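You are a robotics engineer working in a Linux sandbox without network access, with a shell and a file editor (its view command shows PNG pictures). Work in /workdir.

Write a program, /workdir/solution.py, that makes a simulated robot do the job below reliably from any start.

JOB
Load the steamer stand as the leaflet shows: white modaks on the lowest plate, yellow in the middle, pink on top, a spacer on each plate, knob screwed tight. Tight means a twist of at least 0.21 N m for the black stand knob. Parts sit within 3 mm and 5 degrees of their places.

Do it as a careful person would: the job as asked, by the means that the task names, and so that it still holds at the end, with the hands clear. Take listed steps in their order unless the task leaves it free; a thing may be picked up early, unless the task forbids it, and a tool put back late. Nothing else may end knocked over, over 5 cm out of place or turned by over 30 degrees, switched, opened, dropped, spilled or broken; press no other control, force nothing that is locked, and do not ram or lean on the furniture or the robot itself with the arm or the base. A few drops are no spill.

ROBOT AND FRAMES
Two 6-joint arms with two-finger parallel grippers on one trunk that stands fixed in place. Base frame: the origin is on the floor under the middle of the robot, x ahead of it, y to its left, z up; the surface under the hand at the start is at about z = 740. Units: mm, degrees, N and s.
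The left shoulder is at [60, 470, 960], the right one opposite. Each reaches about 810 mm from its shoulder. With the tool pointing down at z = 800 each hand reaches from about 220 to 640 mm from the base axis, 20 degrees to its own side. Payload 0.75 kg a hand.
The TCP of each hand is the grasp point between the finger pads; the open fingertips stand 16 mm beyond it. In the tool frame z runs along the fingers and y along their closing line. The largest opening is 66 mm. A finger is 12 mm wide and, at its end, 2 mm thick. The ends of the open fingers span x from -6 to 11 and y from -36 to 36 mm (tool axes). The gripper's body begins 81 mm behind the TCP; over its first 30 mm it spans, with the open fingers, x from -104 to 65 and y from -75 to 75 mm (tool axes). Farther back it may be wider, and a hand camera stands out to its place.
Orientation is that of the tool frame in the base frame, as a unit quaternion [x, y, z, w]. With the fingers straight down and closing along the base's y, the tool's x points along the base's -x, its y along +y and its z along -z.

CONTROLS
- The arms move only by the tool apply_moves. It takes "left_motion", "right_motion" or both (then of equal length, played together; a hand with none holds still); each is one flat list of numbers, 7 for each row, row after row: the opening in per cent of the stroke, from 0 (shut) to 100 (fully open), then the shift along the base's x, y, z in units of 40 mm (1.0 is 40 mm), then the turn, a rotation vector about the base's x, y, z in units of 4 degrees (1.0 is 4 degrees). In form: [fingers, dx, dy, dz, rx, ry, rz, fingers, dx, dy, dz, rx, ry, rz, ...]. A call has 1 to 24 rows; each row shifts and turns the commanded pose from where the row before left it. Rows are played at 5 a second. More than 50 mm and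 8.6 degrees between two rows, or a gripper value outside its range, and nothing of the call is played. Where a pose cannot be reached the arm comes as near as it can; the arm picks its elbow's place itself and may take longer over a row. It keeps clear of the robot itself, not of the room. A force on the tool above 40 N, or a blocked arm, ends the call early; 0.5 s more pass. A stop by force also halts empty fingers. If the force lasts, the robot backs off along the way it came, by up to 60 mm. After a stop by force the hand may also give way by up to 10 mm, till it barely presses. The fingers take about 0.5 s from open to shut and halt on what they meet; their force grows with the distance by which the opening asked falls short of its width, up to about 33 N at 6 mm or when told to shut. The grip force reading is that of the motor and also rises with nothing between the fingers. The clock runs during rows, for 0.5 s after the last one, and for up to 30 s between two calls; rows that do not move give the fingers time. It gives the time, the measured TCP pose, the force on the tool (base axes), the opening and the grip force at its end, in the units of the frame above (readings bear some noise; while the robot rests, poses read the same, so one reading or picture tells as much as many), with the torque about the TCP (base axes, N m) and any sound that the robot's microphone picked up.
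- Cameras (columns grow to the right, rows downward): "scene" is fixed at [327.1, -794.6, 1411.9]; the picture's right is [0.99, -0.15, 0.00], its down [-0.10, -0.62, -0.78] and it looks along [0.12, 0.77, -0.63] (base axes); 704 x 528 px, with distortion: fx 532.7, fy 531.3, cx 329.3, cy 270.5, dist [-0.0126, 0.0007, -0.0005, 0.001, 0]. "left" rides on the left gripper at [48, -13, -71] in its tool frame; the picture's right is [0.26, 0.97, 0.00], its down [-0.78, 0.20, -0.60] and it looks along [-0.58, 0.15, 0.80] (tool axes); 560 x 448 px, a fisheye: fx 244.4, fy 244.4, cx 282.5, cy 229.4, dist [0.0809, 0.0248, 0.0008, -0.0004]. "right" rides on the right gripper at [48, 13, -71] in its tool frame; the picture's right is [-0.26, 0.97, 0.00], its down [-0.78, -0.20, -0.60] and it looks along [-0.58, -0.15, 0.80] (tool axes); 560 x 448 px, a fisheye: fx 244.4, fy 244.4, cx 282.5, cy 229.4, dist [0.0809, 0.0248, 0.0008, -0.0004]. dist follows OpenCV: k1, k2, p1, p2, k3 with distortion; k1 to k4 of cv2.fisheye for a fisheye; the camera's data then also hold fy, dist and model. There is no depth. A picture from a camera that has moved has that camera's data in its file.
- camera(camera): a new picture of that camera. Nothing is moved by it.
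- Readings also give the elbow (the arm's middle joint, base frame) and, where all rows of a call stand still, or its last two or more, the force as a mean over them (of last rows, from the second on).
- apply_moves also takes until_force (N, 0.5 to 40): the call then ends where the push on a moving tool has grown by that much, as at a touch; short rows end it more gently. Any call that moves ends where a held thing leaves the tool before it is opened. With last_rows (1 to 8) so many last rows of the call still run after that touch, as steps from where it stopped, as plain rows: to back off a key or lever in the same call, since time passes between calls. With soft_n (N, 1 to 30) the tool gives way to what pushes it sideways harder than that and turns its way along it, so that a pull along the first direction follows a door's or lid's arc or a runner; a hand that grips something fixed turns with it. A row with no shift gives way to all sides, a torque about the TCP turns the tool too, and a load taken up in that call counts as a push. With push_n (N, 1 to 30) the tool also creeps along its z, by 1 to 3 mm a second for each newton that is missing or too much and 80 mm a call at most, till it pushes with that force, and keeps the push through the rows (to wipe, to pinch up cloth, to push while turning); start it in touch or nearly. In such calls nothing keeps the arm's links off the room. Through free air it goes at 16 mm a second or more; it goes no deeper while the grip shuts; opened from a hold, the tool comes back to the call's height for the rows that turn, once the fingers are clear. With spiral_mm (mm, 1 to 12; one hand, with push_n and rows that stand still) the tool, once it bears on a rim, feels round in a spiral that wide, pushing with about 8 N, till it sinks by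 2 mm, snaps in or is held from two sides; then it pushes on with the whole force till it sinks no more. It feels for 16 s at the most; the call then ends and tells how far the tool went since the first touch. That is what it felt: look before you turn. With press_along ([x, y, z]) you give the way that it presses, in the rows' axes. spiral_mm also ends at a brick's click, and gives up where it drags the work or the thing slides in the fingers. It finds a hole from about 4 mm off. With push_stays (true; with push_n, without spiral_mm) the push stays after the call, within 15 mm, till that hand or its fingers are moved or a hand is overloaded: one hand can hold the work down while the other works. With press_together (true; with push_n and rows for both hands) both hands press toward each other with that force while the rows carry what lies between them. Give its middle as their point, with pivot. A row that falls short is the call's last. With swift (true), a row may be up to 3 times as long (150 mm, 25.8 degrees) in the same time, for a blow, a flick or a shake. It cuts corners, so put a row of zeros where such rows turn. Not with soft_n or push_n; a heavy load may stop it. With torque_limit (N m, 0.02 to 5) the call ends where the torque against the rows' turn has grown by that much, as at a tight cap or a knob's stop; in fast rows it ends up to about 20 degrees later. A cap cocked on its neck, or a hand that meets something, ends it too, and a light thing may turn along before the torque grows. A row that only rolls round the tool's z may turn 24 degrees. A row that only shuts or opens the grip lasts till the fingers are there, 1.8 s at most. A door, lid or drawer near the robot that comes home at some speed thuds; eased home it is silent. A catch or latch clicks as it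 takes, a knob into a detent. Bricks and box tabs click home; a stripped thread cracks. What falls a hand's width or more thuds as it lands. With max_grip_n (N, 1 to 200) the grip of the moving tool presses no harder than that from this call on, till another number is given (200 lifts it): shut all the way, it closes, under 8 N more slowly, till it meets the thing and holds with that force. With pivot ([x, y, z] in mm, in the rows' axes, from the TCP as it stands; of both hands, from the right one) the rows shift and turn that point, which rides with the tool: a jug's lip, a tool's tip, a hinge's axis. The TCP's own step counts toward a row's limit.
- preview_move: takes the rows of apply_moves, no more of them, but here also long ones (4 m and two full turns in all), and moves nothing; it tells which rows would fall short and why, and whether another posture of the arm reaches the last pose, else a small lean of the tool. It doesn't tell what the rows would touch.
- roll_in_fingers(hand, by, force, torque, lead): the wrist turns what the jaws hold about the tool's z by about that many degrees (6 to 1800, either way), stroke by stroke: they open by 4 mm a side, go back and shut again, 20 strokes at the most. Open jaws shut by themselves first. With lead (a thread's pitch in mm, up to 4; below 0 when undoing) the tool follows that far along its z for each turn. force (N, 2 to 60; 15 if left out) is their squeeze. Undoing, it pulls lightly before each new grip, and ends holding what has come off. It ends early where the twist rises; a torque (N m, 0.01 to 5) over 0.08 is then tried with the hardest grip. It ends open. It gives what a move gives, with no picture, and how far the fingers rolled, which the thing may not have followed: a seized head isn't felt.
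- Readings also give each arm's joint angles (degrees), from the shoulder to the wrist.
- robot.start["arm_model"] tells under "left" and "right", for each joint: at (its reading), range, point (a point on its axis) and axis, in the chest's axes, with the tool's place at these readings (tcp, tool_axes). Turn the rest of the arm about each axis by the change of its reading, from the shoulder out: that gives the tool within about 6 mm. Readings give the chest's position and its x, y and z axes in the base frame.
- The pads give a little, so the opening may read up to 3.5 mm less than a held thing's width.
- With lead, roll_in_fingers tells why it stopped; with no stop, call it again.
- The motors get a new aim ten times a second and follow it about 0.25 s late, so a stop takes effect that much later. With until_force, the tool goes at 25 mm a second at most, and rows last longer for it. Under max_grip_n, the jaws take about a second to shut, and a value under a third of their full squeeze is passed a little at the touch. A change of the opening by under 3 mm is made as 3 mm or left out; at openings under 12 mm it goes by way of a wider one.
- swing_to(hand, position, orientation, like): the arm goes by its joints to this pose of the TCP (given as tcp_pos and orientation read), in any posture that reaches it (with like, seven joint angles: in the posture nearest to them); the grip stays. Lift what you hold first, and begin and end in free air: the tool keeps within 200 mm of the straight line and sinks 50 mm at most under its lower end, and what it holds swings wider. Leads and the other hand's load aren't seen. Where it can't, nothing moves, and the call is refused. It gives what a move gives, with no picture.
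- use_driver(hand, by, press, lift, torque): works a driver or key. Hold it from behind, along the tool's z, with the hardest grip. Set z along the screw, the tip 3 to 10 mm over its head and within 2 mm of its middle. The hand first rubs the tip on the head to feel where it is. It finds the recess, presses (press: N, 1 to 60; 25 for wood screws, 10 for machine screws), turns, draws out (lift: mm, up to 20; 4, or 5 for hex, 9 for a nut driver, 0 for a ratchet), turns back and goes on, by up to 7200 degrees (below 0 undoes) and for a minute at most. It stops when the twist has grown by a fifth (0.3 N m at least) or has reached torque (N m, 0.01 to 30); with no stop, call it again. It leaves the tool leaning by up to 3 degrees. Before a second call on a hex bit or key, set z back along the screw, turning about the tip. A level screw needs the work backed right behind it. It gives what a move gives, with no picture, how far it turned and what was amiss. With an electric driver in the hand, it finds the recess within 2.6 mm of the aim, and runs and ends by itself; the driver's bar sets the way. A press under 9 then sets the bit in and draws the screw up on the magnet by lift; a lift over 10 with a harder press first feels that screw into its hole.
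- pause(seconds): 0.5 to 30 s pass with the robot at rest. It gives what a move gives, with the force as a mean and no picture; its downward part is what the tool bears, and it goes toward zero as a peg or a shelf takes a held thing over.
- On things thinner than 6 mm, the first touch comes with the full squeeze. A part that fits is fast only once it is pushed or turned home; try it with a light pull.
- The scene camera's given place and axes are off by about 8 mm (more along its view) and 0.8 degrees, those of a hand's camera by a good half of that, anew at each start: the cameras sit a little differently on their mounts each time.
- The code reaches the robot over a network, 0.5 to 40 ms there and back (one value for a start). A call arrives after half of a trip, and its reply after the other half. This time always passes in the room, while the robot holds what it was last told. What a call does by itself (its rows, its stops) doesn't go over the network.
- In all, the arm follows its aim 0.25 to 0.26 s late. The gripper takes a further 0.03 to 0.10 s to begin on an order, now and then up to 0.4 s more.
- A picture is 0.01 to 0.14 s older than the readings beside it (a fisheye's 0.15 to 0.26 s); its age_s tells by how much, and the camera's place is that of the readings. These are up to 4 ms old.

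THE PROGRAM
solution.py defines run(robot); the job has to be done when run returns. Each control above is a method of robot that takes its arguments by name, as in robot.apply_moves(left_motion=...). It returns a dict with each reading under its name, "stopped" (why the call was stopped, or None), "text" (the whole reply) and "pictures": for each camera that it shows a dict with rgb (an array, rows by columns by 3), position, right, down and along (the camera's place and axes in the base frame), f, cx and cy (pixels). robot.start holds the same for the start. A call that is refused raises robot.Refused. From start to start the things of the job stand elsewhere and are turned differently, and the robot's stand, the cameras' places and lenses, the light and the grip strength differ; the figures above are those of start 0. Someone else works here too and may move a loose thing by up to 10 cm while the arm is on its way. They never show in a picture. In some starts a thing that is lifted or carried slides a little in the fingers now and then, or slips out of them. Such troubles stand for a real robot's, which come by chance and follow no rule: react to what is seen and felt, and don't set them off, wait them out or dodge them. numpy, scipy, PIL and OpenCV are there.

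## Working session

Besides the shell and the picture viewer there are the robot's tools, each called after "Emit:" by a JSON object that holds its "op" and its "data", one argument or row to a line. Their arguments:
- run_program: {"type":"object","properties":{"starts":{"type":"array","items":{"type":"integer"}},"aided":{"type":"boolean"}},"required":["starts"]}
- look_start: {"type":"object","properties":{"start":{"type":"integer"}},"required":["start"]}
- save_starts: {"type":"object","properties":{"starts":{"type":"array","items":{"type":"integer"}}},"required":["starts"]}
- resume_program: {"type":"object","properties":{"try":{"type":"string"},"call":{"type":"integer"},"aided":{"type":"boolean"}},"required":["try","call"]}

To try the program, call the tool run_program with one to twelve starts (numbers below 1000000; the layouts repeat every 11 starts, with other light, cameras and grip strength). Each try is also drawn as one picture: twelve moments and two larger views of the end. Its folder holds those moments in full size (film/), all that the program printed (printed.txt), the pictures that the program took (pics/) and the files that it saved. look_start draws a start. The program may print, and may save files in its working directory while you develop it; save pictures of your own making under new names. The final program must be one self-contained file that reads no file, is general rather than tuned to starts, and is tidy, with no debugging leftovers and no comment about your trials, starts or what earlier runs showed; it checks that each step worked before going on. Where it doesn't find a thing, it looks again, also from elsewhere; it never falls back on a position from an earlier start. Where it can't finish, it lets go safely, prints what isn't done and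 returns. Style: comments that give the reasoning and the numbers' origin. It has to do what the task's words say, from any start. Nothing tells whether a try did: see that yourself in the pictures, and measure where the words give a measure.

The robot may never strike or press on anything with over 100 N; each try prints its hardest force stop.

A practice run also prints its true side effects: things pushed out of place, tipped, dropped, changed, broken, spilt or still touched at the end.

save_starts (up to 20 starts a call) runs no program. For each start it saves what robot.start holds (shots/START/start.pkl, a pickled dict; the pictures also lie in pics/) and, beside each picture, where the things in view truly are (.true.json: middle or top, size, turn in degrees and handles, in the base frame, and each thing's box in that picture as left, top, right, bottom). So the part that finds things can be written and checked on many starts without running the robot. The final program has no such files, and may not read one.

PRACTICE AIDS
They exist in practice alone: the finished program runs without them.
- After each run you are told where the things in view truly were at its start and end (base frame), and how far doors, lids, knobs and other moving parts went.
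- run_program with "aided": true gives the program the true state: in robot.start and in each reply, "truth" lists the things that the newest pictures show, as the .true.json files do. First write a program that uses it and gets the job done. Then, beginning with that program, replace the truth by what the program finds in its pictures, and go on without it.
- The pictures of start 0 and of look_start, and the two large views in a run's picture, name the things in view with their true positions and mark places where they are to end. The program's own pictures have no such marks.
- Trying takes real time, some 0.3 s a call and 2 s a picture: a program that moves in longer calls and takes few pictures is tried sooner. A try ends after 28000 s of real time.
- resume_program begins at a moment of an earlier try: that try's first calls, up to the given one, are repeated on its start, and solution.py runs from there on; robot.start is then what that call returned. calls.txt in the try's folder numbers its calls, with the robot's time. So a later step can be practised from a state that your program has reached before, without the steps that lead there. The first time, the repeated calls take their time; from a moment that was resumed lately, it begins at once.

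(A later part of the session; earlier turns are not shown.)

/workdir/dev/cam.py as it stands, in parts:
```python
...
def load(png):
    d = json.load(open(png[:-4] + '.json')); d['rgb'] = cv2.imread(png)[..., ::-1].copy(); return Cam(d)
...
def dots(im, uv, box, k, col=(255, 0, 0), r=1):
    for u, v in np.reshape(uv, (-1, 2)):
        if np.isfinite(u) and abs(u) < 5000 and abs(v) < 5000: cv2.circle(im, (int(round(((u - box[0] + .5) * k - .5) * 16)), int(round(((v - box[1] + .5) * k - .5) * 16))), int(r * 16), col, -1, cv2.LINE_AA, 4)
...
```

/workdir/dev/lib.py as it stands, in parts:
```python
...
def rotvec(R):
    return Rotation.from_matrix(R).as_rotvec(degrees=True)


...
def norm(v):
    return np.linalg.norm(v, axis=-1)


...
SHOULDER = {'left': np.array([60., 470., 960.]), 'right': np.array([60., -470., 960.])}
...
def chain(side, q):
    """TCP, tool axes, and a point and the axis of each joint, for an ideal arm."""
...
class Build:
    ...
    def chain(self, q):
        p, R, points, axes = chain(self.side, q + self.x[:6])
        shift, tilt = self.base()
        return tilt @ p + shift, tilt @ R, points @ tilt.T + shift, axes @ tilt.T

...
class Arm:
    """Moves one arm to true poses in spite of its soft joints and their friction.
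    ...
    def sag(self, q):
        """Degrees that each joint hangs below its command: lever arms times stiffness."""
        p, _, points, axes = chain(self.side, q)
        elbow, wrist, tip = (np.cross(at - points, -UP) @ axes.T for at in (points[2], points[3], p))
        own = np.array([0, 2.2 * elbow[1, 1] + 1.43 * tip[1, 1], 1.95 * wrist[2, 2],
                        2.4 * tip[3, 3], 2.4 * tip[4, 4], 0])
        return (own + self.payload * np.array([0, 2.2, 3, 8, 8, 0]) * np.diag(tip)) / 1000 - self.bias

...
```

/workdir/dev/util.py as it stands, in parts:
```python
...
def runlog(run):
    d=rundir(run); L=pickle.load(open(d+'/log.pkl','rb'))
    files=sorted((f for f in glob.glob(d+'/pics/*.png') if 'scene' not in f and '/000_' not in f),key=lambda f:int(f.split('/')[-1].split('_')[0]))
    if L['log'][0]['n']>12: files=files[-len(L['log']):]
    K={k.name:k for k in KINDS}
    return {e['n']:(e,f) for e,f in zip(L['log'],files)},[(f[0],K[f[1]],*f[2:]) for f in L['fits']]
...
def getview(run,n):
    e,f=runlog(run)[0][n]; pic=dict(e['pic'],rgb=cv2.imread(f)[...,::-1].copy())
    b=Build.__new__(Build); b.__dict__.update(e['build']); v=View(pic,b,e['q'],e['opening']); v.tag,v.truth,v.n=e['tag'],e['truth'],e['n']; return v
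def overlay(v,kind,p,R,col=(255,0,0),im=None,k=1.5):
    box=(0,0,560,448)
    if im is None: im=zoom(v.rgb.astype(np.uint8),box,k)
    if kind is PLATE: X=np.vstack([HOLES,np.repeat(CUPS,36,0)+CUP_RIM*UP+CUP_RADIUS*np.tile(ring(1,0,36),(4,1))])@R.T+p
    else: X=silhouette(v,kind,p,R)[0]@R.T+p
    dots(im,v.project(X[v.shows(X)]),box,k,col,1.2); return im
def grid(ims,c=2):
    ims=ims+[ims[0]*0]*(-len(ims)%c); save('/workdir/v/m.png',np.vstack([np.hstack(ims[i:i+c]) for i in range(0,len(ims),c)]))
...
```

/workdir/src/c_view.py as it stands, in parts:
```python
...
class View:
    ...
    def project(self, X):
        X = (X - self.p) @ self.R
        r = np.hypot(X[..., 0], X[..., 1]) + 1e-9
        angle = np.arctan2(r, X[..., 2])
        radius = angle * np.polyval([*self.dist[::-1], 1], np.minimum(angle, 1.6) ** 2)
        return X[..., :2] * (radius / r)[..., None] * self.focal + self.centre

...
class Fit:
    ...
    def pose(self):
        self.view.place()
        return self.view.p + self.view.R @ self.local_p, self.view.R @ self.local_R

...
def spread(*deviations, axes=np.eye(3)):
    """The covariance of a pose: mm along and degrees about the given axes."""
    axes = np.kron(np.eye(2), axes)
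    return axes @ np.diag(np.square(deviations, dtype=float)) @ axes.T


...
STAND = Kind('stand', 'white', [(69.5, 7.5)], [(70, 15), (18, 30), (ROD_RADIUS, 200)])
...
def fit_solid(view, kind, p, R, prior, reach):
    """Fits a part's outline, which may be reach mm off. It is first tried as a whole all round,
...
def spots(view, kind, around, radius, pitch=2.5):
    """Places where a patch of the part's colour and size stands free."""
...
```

```bash
cd /workdir && python3 - <<'E'
import sys; sys.path.insert(0,'dev')
from util import *
import os
np.set_printoptions(precision=1,suppress=True,linewidth=200)
for d in sorted(glob.glob('runs/02[5-8]*')):
    try: M=pickle.load(open(d+'/log.pkl','rb'))['moves']
    except Exception: continue
    last={}
    for n,side,c,free,q0,path,k,q,bias,pl in M:
        big=np.abs(path[-1]-q).max()>1.5 and free
        if big and not last.get(side): print(d[5:],n,side,c[:14],k,'from',q0.round(),'to',path[-1].round(),'miss',path[-1]-q)
        if free: last[side]=big
E
sed -n 778,780p runs/028_start27/calls.txt; grep -h '!!' runs/02[5-8]*/trace.txt | cut -d']' -f2- | sed 's/[0-9.]\+/N/g' | sort | uniq -c | sort -rn | head -8 | cut -c1-220
```

```text
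025_start7 363 right sweep<go 24 from [ 24.  33.  96. -37.  32.  63.] to [ 77.  45.  57. -35.  81.  94.] miss [-0.1  0.8 -1.7  0.2  0.5 -0.7]
025_start7 431 left sweep<go 30 from [-44.  32.  73. -51.  86. 109.] to [  4.  53.  69. -64.  19.  79.] miss [ 0.2  0.  -0.1 -1.6 -0.1  1.5]
025_start7 459 left nudge<settle 1 from [ -1.  66.  52. -47.  18.  59.] to [ -1.  66.  52. -49.  17.  60.] miss [-0.  -0.1  0.2 -2.1  0.   1.7]
025_start7 491 left line<take 8 from [ -1.  60.  54. -36.  18.  45.] to [ -1.  65.  53. -43.  15.  53.] miss [-0.   0.   0.4 -1.7 -0.2  1.8]
026_start1 452 left sweep<go 20 from [-48.  15. 108. -70.  34.  92.] to [-68.  13. 106.  60.  30. -82.] miss [ 0.1  0.  -0.3  2.  -0.3 -2.2]
026_start1 469 left sweep<go 24 from [ -15.   32.  113. -107.   32.  134.] to [-72.  16.  96.  51.  36. -74.] miss [ 0.1  0.1 -0.1  1.8 -0.2 -1.8]
026_start1 578 left sweep<go 20 from [-14. -15. 116.  -0.  80.  -2.] to [-48.  18.  97. -59.  33.  76.] miss [ 0.1  0.1  0.1 -2.1  0.1  2.5]
026_start1 601 left sweep<go 19 from [-14. -15. 117.  -2.  79.  -1.] to [-48.  18.  97. -59.  33.  76.] miss [-0.1  0.4 -0.7 -1.5  0.5  1.6]
026_start1 624 left sweep<go 19 from [-14. -15. 117.  -2.  79.  -1.] to [-68.  13. 105.  60.  30. -82.] miss [ 0.1  0.2 -0.4  2.6  0.3 -2.7]
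026_start1 741 right nudge<settle 10 from [  61.   34.   58.    0.   85. -156.] to [  61.   35.   60.   -1.   84. -156.] miss [ 0.3  1.   1.6 -0.5  0.5  0.7]
026_start3 396 left sweep<go 27 from [-14. -17. 118.  -5.  78.   2.] to [-47.  58.  22. -49. 101.  90.] miss [ 0.1  2.4 -4.3 -0.5  1.6 -2.2]
026_start5 624 right nudge<settle 13 from [  59.   40.   45.    4.  100. -151.] to [  60.   36.   57.    0.   90. -153.] miss [ 0.6 -0.4  2.2 -1.5 -1.3  1.4]
026_start8 450 left line<put_on_ro 7 from [-72.  17.  96.  55.  35. -75.] to [-72.  18.  98.  60.  33. -81.] miss [-0.  -0.   0.   1.6 -0.2 -1.6]
026_start8 576 left sweep<go 20 from [-15. -16. 117.   2.  78.  -3.] to [-69.  13. 104.  63.  30. -82.] miss [-0.2  0.1 -0.3  1.7  0.3 -1.6]
026_start8 645 left sweep<go 20 from [-16. -16. 117.   2.  78.  -3.] to [-69.  13. 104.  63.  30. -82.] miss [-0.5  0.3 -0.5  1.9  0.4 -1.9]
026_start8 766 right nudge<settle 10 from [  59.   42.   44.    3.  100. -150.] to [  60.   34.   61.    1.   85. -152.] miss [ 0.5 -1.2  4.9 -1.1 -4.3  0.3]
027_start11 230 left sweep<go 26 from [-48.  22.  90. -57.  60.  97.] to [ -1.  44.  87. -84.  23. 106.] miss [ 0.2  0.6 -0.8 -1.7  0.3  1.5]
027_start13 535 left sweep<go 27 from [-15. -16. 117.   1.  81.  -4.] to [-46.  62.  18. -51. 105.  84.] miss [-0.1 -1.5  3.2  0.5 -1.2  1.4]
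027_start13 549 left nudge<settle 2 from [-30.  67.  51.  11.  12. -14.] to [-30.  67.  51.  11.  12. -14.] miss [-0.   0.1 -0.   1.5  0.  -1.7]
027_start17 558 right sweep<go 13 from [ 9. 11. 88.  2. 66. -2.] to [36. 29. 59.  2. 76. -3.] miss [ 0.2  0.8 -1.6 -0.   0.9  0.3]
027_start18 544 right sweep<go 31 from [41. 47. 64. -3. 81. -2.] to [ 63.  37.  56.   3.  81. 145.] miss [ 0.   0.7 -1.5 -0.1  1.1 -0.1]
028_start17 238 right sweep<go 26 from [ 24.  53.  61. -36.  36.  56.] to [  44.   24.  113.   71.   35. -112.] miss [ 0.1 -0.   0.  -1.3 -0.3  1.5]
028_start17 887 right sweep<go 18 from [61. 33. 55.  3. 91. -4.] to [ 15. -16. 118.   2.  78.  -3.] miss [ 0.3 -0.3  1.7  0.1 -1.2  0.7]
028_start24 258 right sweep<go 27 from [ 17.  44.  79. -45.  29.  67.] to [  43.   24.  111.   65.   35. -106.] miss [ 0.1  0.   0.   1.6  0.4 -1.4]
028_start24 373 left sweep<go 13 from [-9. 11. 87.  2. 69. -4.] to [-36.  30.  58.   2.  79.  -4.] miss [-0.1 -0.7  1.7 -0.2 -0.8 -0. ]
028_start24 398 left line<take 8 from [-18.  63.  47.  49.  32. -65.] to [-18.  69.  46.  55.  30. -72.] miss [ 0.   0.1  0.5  1.3 -0.5 -1.6]
028_start24 628 left sweep<go 13 from [-9. 12. 87.  2. 69. -4.] to [-36.  30.  58.   2.  79.  -4.] miss [-0.1 -1.1  1.6  0.3 -0.9 -0.4]
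028_start24 641 left line<take 8 from [-26.  54.  62. -30.  27.  39.] to [-26.  59.  62. -36.  23.  46.] miss [ 0.   0.6 -0.2 -1.7  0.1  1.7]
028_start24 671 left sweep<go 17 from [-51.  16. 101. -46.  38.  68.] to [-69.  13. 105.  63.  32. -84.] miss [-0.2  0.4 -0.2  2.6 -0.1 -2.7]
028_start24 696 left sweep<go 25 from [  6.  31. 116. -89.  44. 134.] to [-73.  17.  96.  58.  38. -79.] miss [-0.3 -1.   1.2  1.5 -1.2 -1.8]
028_start24 720 left sweep<go 20 from [-76.  14. 105.  66.  37. -91.] to [-15. -16. 117.   2.  81.  -3.] miss [ 0.8  0.5 -0.4 -1.1  0.   1.9]
028_start27 388 left sweep<go 25 from [-71.  19.  86.  39.  41. -60.] to [  8.  24. 126. -55.  57. 143.] miss [-0.1  1.1 -1.1 -1.8  1.2  2.7]
028_start27 397 left sweep<go 11 from [-15. -15. 116.   2.  78.  -3.] to [-9. 11. 88.  0. 66. -3.] miss [ 0.1 -1.1  1.6 -1.  -1.   0.6]
028_start27 404 left sweep<go 20 from [-16. -16. 117.   1.  78.  -2.] to [-49.  21.  93. -58.  37.  79.] miss [-0.2  1.1 -1.  -1.9  1.8  2.6]
028_start27 434 left sweep<go 28 from [ 23.  30. 118. -95.  39. 137.] to [-53.  17.  96. -54.  34.  72.] miss [-0.5 -0.8  0.9 -2.6 -1.4  1.7]
028_start27 442 left nudge<settle 2 from [-53.  19.  97. -58.  34.  79.] to [-53.  19.  97. -59.  34.  79.] miss [-0.   0.   0.  -1.5 -0.2  0.7]
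028_start27 457 left sweep<go 20 from [-49.  19. 109. -77.  31. 102.] to [-15. -16. 118.   0.  78.  -2.] miss [ 0.5 -1.7  1.7  1.2 -2.4 -1.9]
028_start27 565 left sweep<go 25 from [-56.  13. 105. -59.  29.  76.] to [ -8.  54.  68. -67.  26.  84.] miss [-0.1 -0.1  0.1 -2.   0.   2. ]
028_start27 580 left sweep<go 20 from [-16. -16. 117.  -1.  79.  -1.] to [-49.  21.  93. -58.  37.  79.] miss [-0.1  1.  -1.8 -0.3  1.5  0.1]
028_start27 590 left line<take 7 from [-14.  62.  50. -49.  28.  62.] to [-14.  68.  47. -55.  27.  68.] miss [-0.   0.3 -0.1 -1.8  0.3  1.7]
028_start27 617 left sweep<go 17 from [-49.  15. 108. -70.  32.  93.] to [-68.  15.  98.  41.  35. -62.] miss [-0.4 -0.3  0.8  4.3 -2.9 -4.9]
028_start27 647 left sweep<go 27 from [  9.  24. 125. -49.  60. 146.] to [-72.  19.  90.  42.  40. -64.] miss [-0.1 -1.5  1.5  1.5 -2.4 -3. ]
028_start27 664 left line<enter 8 from [-73.  21.  89.  48.  42. -68.] to [-72.  19.  95.  52.  34. -75.] miss [-0.  -0.2  0.6  0.5 -0.3 -1.5]
028_start27 666 left nudge<settle 2 from [-72.  19.  94.  50.  35. -72.] to [-72.  19.  94.  51.  35. -74.] miss [ 0.  -0.1  0.3  0.8 -0.7 -1.6]
028_start27 687 left sweep<go 20 from [-74.  15.  97.  44.  39. -69.] to [-15. -16. 118.   0.  78.  -2.] miss [ 0.5 -0.7  0.6 -3.4  0.2  3.6]
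028_start27 801 left sweep<go 20 from [ 15.  33. 114. -60.  62. 138.] to [-15. -16. 118.   0.  78.  -2.] miss [ 0.4 -2.2  2.1 -1.4 -2.2  0.2]
028_start27 821 left line<take 7 from [ 14.  32. 112. -59.  63. 137.] to [ 15.  40. 110. -61.  62. 144.] miss [ 0.2  0.9 -1.5  0.5  1.7  0.9]
028_start27 823 left nudge<settle 2 from [ 15.  39. 113. -64.  58. 145.] to [ 15.  40. 110. -62.  61. 145.] miss [-0.1  0.8 -1.6 -0.   1.3  1. ]
028_start27 836 left sweep<go 28 from [ 15.  32. 113. -60.  62. 139.] to [-73.  17.  95.  53.  35. -75.] miss [-0.3 -1.4  2.   2.8 -2.5 -4.7]
778 1614.2 s apply_moves
779 1619.5 s apply_moves
780 1620.5 s apply_moves
      5    !! apply_moves ['stopped in row N (left hand): the held thing left the tool; the commanded pose is now the measured one']
      4    !! apply_moves ['stopped in row N (right hand): the torque grew by the amount asked; the commanded pose is now the measured one']
```

```bash
cd /workdir && python3 - <<'E'
import sys; sys.path.insert(0,'dev')
from util import *
np.set_printoptions(precision=1,suppress=True,linewidth=200)
M=pickle.load(open('runs/028_start27/log.pkl','rb'))['moves']
a=Arm.__new__(Arm); a.side='left'
for n,side,c,free,q0,path,k,q,bias,pl in M:
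    if side=='left' and free and c.startswith('sweep') and (n<130 and n%3==0 or 230<n<470 or 560<n<700 or 770<n<840) and k>14:
        a.payload=pl; a.bias=bias; cmd=path[-1]-a.sag(path[-1]); a.bias=np.zeros(6); eq=q-a.sag(q)
        (p1,R1),(p2,R2)=chain('left',cmd)[:2],chain('left',eq)[:2]
        print(n,path[-1].round().astype(int),'dq',eq-cmd,'dp',p2-p1,'dR',rotvec(R2@R1.T))
E
```

```text
27 [ -7  17 121 -57  33 100] dq [-0.  -0.3  0.3 -0.2 -0.3  0.3] dp [-0.3  0.2  1.2] dR [ 0.1 -0.3  0. ]
42 [-15 -16 117   0  78  -2] dq [-0.1 -0.  -0.2 -0.1  0.   0.2] dp [ 0.5 -0.9  1.2] dR [-0.1 -0.2 -0.3]
63 [-49  21  93 -58  37  78] dq [-0.2 -0.1  0.1  0.6 -0.2 -0.5] dp [-1.1  0.1 -1.1] dR [ 0.4 -0.1  0. ]
235 [  1  60  51 -12  26  15] dq [-0.  -0.6  0.8  0.6 -0.4 -0.6] dp [-1.2  0.6  2.5] dR [ 0.1 -0.1  0.3]
247 [-55  18  89 -39  40  57] dq [-0.2  0.2 -0.5  0.5 -0.2 -0.4] dp [ 0.4 -2.2  1. ] dR [-0.1 -0.4  0. ]
266 [-68  15  98  41  35 -62] dq [-0.2  0.1 -0.3 -0.7  0.6  0.6] dp [-1.7 -0.2 -0.4] dR [0.4 0.3 0. ]
274 [  9  23 126 -52  57 142] dq [-0.3 -0.2  0.3 -0.1 -0.2 -0.1] dp [-1.5 -1.6 -0.1] dR [ 0.1  0.1 -0.1]
288 [-72  19  89  39  40 -61] dq [-0.3 -0.2 -0.3 -0.6  0.5  0.8] dp [-2.8 -0.7  2.2] dR [ 0.3  0.1 -0.4]
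388 [  8  24 126 -55  57 143] dq [ 0.1 -1.2  0.1  0.6  0.5 -0.6] dp [0.2 0.8 6.3] dR [ 0.1 -0.4 -0.2]
394 [-15 -16 118   0  78  -2] dq [-0.2  0.2 -1.9  0.9  1.9  0.5] dp [2.8 1.5 9. ] dR [ 0.9 -0.1 -0.8]
403 [-15 -16 118   0  78  -2] dq [-0.5  0.5 -2.2  0.8  1.7  0.5] dp [ 4.4 -0.9  9.3] dR [ 0.7 -0.3 -1.1]
404 [-49  21  93 -58  37  79] dq [ 0.1 -0.9 -0.5  2.4  0.  -1.8] dp [2.4 1.9 8.4] dR [ 0.3 -1.1  0.2]
412 [ 24  31 117 -90  42 135] dq [-0.3 -1.2 -0.3  1.  -0.7 -1.2] dp [3.2 0.5 8. ] dR [ 0.9 -0.4 -0. ]
434 [-53  17  96 -54  34  72] dq [ 0.2 -0.5 -1.2  2.9  0.5 -2.3] dp [4.5 1.1 8.5] dR [ 0.4 -1.1  0.2]
457 [-15 -16 118   0  78  -2] dq [-0.5  0.7 -2.3  1.1  2.   0. ] dp [4.4 0.2 8.8] dR [ 1.1 -0.  -0.8]
565 [ -8  54  68 -67  26  84] dq [ 0.  -0.8 -1.   4.7 -0.2 -4.2] dp [ 4.1  3.5 10. ] dR [ 1.3 -0.3  0.4]
570 [-15 -16 118   0  78  -2] dq [-0.3  0.4 -2.2  1.1  1.9  0.1] dp [4.1 1.4 9.3] dR [ 1.1 -0.2 -0.7]
579 [-15 -16 118   0  78  -2] dq [-0.5  0.5 -2.2  1.3  1.8 -0.1] dp [4.6 0.6 9.1] dR [ 1.2 -0.3 -0.7]
580 [-49  21  93 -58  37  79] dq [-0.1 -0.8 -0.1  2.1 -0.6 -1.4] dp [2.  2.1 4.8] dR [ 0.5 -1.2  0.4]
588 [-14  62  50 -50  29  64] dq [-0.2 -0.4 -1.3  3.3  0.1 -3. ] dp [ 4.1 -0.  10.8] dR [ 0.7 -0.7  0.4]
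600 [-53  17  95 -52  35  70] dq [-0.1 -0.4 -0.8  3.4  0.2 -2.5] dp [2.4 1.2 4.6] dR [ 0.9 -1.2  0.1]
617 [-68  15  98  41  35 -62] dq [ 0.3 -0.3 -1.8 -1.1  2.7  2.5] dp [ 5.   2.1 10.9] dR [ 1.2 -0.6  0.3]
625 [  9  24 123 -45  62 145] dq [-0.1 -1.4 -0.1 -0.1  0.4 -0.2] dp [ 3.2 -0.7  7.7] dR [-0.1 -1.1 -0. ]
647 [-72  19  90  42  40 -64] dq [ 0.3  0.  -1.8 -1.2  2.5  2.7] dp [4.3 2.3 7.2] dR [ 1.5 -0.4  0.4]
687 [-15 -16 118   0  78  -2] dq [-0.3  0.5 -2.1  1.1  2.   0.1] dp [3.4 1.3 8.4] dR [ 1.1  0.1 -0.5]
772 [-49  21  93 -58  37  79] dq [ 0.2 -0.7 -1.   3.1  0.4 -2.4] dp [4.4 1.9 9.4] dR [ 0.5 -1.2  0.2]
780 [ 14  33 111 -59  64 138] dq [-0.1 -1.4 -0.1  0.1 -0.1 -0.6] dp [4.1 0.7 8.5] dR [ 0.5 -1.   0.2]
801 [-15 -16 118   0  78  -2] dq [-0.3  0.6 -2.4  1.3  2.2  0.3] dp [4.4 2.1 9.5] dR [ 1.4  0.1 -0.8]
810 [-15 -16 118   0  78  -2] dq [-0.3  0.8 -2.8  1.1  2.  -0. ] dp [ 6.5  0.6 10.4] dR [ 1.  -0.2 -0.5]
811 [-70  13 104  61  30 -82] dq [ 0.2 -0.3 -1.8 -4.2  2.3  5.5] dp [3.8 1.5 8.2] dR [ 1.6 -0.2  0.4]
819 [ 14  33 111 -59  64 139] dq [ 0.  -1.6 -0.2  0.1  0.2 -0.5] dp [ 4.3  1.  10.9] dR [ 0.3 -1.3  0.2]
836 [-73  17  95  53  35 -75] dq [ 0.2 -0.1 -2.5 -2.8  2.8  4.2] dp [ 4.8  0.5 11.5] dR [ 1.3 -0.4  0.6]
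```

```bash
cd /workdir && python3 - <<'E'
import sys; sys.path.insert(0,'dev')
from util import *
import os
np.set_printoptions(precision=1,suppress=True,linewidth=200)
M=pickle.load(open('runs/028_start27/log.pkl','rb'))['moves']
a=Arm.__new__(Arm); a.side='left'
def off(m):
    n,side,c,free,q0,path,k,q,bias,pl=m; a.side=side
    a.payload=pl; a.bias=bias; cmd=path[-1]-a.sag(path[-1]); a.bias=np.zeros(6); eq=q-a.sag(q)
    (p1,R1),(p2,R2)=chain(side,cmd)[:2],chain(side,eq)[:2]; return p2-p1,rotvec(R2@R1.T)
for m in M:
    if m[1]=='left' and 288<=m[0]<=394 and not m[2].startswith('nudge') and (m[3] or m[0]>380): print(m[0],m[2][:12],m[6],m[5][-1].round().astype(int),*off(m))
# offsets at the parking pose, all runs
for d in sorted(glob.glob('runs/02[6-8]*')):
    try: M=pickle.load(open(d+'/log.pkl','rb'))['moves']
    except Exception: continue
    for side in SHOULDER:
        P=[(m[0],off(m)[0]) for m in M if m[1]==side and m[2].startswith('sweep') and abs(m[5][-1][1]+16)<4 and abs(m[5][-1][2]-117)<5]
        o=[(n,p.round().astype(int).tolist()) for (n,p),(n0,p0) in zip(P[1:],P) if norm(p-p0)>3.5]
        if o: print(d,side,o)
E
```

```text
288 sweep<go 25 [-72  19  89  39  40 -61] [-2.8 -0.7  2.2] [ 0.3  0.1 -0.4]
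290 line<enter 7 [-72  20  92  43  37 -66] [-1.2  0.   1.2] [0.2 0.1 0.1]
301 line<enter 6 [-72  20  92  47  37 -69] [0.3 0.3 2.4] [ 0.5 -0.1  0.3]
311 line<enter 6 [-72  19  93  47  36 -69] [-1.2 -0.2  3.5] [ 0.6 -0.1 -0.1]
330 line<enter 6 [-72  21  90  43  38 -65] [0.4 1.4 4.5] [ 0.9 -0.2  0.1]
339 line<enter 7 [-72  20  92  45  37 -68] [ 1.3 -0.5  8.1] [ 0.5 -0.5  0. ]
354 line<enter 6 [-72  19  93  45  36 -68] [ 2.4 -0.3  6.9] [ 0.6 -0.5  0.2]
362 line<enter 6 [-71  20  92  43  36 -66] [0.4 0.1 4.8] [ 1.  -0.2 -0.3]
373 line<enter 6 [-71  20  91  43  36 -66] [2.  1.6 5.8] [ 1.2 -0.4  0. ]
382 sink<sink 24 [-71  20  90  42  37 -65] [0.9 0.9 7. ] [ 1.2 -0.3 -0.1]
386 line<recover 7 [-71  19  87  39  41 -60] [ 1.3 -0.   7.3] [ 0.9 -0.3  0. ]
388 sweep<go 25 [  8  24 126 -55  57 143] [0.2 0.8 6.3] [ 0.1 -0.4 -0.2]
389 line<set_dow 7 [  8  32 125 -59  53 150] [2.  0.8 8.4] [ 0.1 -1.  -0.2]
390 sink<sink 5 [  8  32 127 -58  52 148] [3.9 1.2 8.3] [ 0.3 -1.3 -0.1]
392 line<set_dow 6 [  8  21 129 -51  55 135] [1.3 1.4 9. ] [ 0.3 -1.3 -0.4]
394 sweep<go 19 [-15 -16 118   0  78  -2] [2.8 1.5 9. ] [ 0.9 -0.1 -0.8]
runs/026_start1 left [(5, [1, 2, -1])]
runs/026_start1 right [(749, [-1, 0, -2])]
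runs/026_start10 left [(5, [-1, 0, -3]), (13, [0, -1, 1]), (387, [1, 1, -2])]
runs/026_start10 right [(22, [-1, 1, 2])]
runs/026_start3 right [(22, [1, 0, 1])]
runs/026_start5 right [(14, [0, 0, -2]), (22, [0, 0, 1])]
runs/026_start8 left [(5, [0, 0, -3]), (13, [1, -1, 1])]
runs/027_start11 right [(14, [0, 1, -2]), (22, [-1, -2, 0]), (56, [0, 1, 3])]
runs/027_start13 left [(462, [0, 1, -2]), (533, [-2, -1, 1])]
runs/027_start15 right [(22, [2, -1, 1])]
runs/027_start17 left [(343, [0, -1, 3]), (469, [1, 0, -3]), (477, [0, -2, 1]), (488, [0, 0, -2]), (564, [0, 1, -3]), (572, [-1, -1, 1]), (583, [0, 1, -3]), (591, [-1, 0, 0]), (602, [0, 1, -3]), (629, [2, 1, 3])]
runs/027_start17 right [(486, [-4, -4, 1]), (524, [-1, -1, 1]), (562, [-3, -3, 0]), (573, [-4, -1, -3]), (581, [-2, -2, 1]), (592, [-1, -1, -3]), (600, [-2, -1, 2]), (611, [-3, 0, -2]), (630, [-2, -1, -4]), (638, [-2, -1, 1])]
runs/027_start18 left [(5, [0, 0, -2]), (696, [-1, -1, 1]), (731, [1, -3, 0]), (749, [1, -1, -2]), (784, [1, -1, -2]), (819, [1, 0, -2]), (871, [0, -3, 2]), (914, [1, -1, 2])]
runs/027_start18 right [(713, [1, -2, 3]), (740, [2, -2, -1]), (888, [3, -3, 1]), (958, [3, -2, 3])]
runs/028_start17 left [(595, [2, -1, 1])]
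runs/028_start17 right [(497, [-4, -3, 0])]
runs/028_start18 right [(72, [2, 0, 2]), (98, [1, 0, -2]), (201, [2, -3, -3]), (209, [-1, -2, 0])]
runs/028_start22 left [(13, [0, -1, 1]), (40, [0, 0, -2])]
runs/028_start24 left [(312, [1, 0, -1]), (320, [2, 0, 3]), (339, [2, -3, 3]), (350, [1, -1, -1]), (624, [0, -4, 1]), (866, [0, -2, 0])]
runs/028_start24 right [(14, [0, 1, -1]), (302, [-1, 1, -1]), (386, [-1, -2, 3]), (614, [1, 0, -1]), (809, [1, -1, 4])]
runs/028_start27 left [(394, [3, 1, 9])]
runs/028_start28 left [(267, [-1, 0, -2]), (275, [1, 1, 2]), (302, [0, 1, -2]), (310, [1, 0, 1]), (337, [0, 0, -2]), (345, [2, 0, 2])]
runs/028_start28 right [(171, [-1, 0, 2]), (241, [0, 0, 1]), (285, [0, 0, -3]), (320, [-1, -1, -4])]
```

```bash
cd /workdir && python3 - <<'E'
import sys; sys.path.insert(0,'dev')
from util import *
r='028_start28'; L,F=runlog(r); ims=[]
for n in [n for n in L if 100<n<160]:
    v=getview(r,n); S=[p for p in spots(v,STAND,v.p,400)]
    out=[]
    for p in S:
        f=fit_solid(v,STAND,p,np.eye(3),spread(10,10,1,.1,.1,.1),14)
        if f and f.pose()[0][0]<300: out.append((p[:2].round(),f.pose()[0][:2].round(),np.round([f.seen,f.share,f.free,f.fill],2)))
    print(n,v.build.side,v.p.round(),out)
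    if n in (108,115,133,124):
        im=overlay(v,STAND,np.array([225.,-18,740]),np.eye(3)); ys=np.arange(-300,300,10.)
        for x,z,c in ((200,840,(255,255,0)),(200,740,(0,255,0))): dots(im,v.project(np.column_stack([0*ys+x,ys,0*ys+z])),(0,0,560,448),1.5,c,1.2)
        ims.append(im[:420])
grid(ims,2)
E
```

```text
102 left [ 267.  398. 1077.] []
104 left [ 448.  394. 1063.] []
106 left [ 445.  178. 1064.] []
108 left [ 291.  145. 1074.] [(array([236., -15.]), array([226., -14.]), array([1.  , 0.47, 0.64, 0.8 ]))]
111 right [ 272. -399. 1076.] []
113 right [ 455. -398. 1058.] []
115 right [ 450. -176. 1061.] []
117 right [ 297. -145. 1071.] [(array([234., -15.]), array([225., -14.]), array([1.  , 0.48, 0.66, 0.71]))]
119 right [ 253. -426. 1077.] [(array([ 275., -809.]), array([ 275., -817.]), array([0.94, 0.23, 0.24, 0.84]))]
121 right [ 440. -416. 1059.] []
123 right [ 420. -194. 1061.] []
125 right [ 260. -169. 1073.] [(array([235., -17.]), array([225., -14.]), array([0.7 , 0.78, 0.9 , 0.81]))]
128 left [ 266.  399. 1077.] []
130 left [ 450.  394. 1062.] []
132 left [ 444.  178. 1065.] []
134 left [ 291.  146. 1074.] [(array([236., -16.]), array([226., -14.]), array([1.  , 0.52, 0.64, 0.81]))]
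137 right [ 272. -399. 1077.] []
139 right [ 457. -398. 1060.] []
141 right [ 450. -177. 1063.] []
143 right [ 296. -144. 1072.] [(array([233., -14.]), array([225., -14.]), array([1.  , 0.55, 0.66, 0.72]))]
146 right [ 271. -400. 1075.] []
148 right [ 456. -396. 1062.] []
150 right [ 450. -177. 1062.] []
152 right [ 297. -143. 1071.] [(array([234., -16.]), array([226., -14.]), array([1.  , 0.56, 0.66, 0.74]))]
154 right [ 252. -427. 1077.] [(array([ 274., -807.]), array([ 276., -815.]), array([0.89, 0.25, 0.26, 0.83]))]
156 right [ 441. -415. 1059.] []
158 right [ 420. -192. 1061.] []
```

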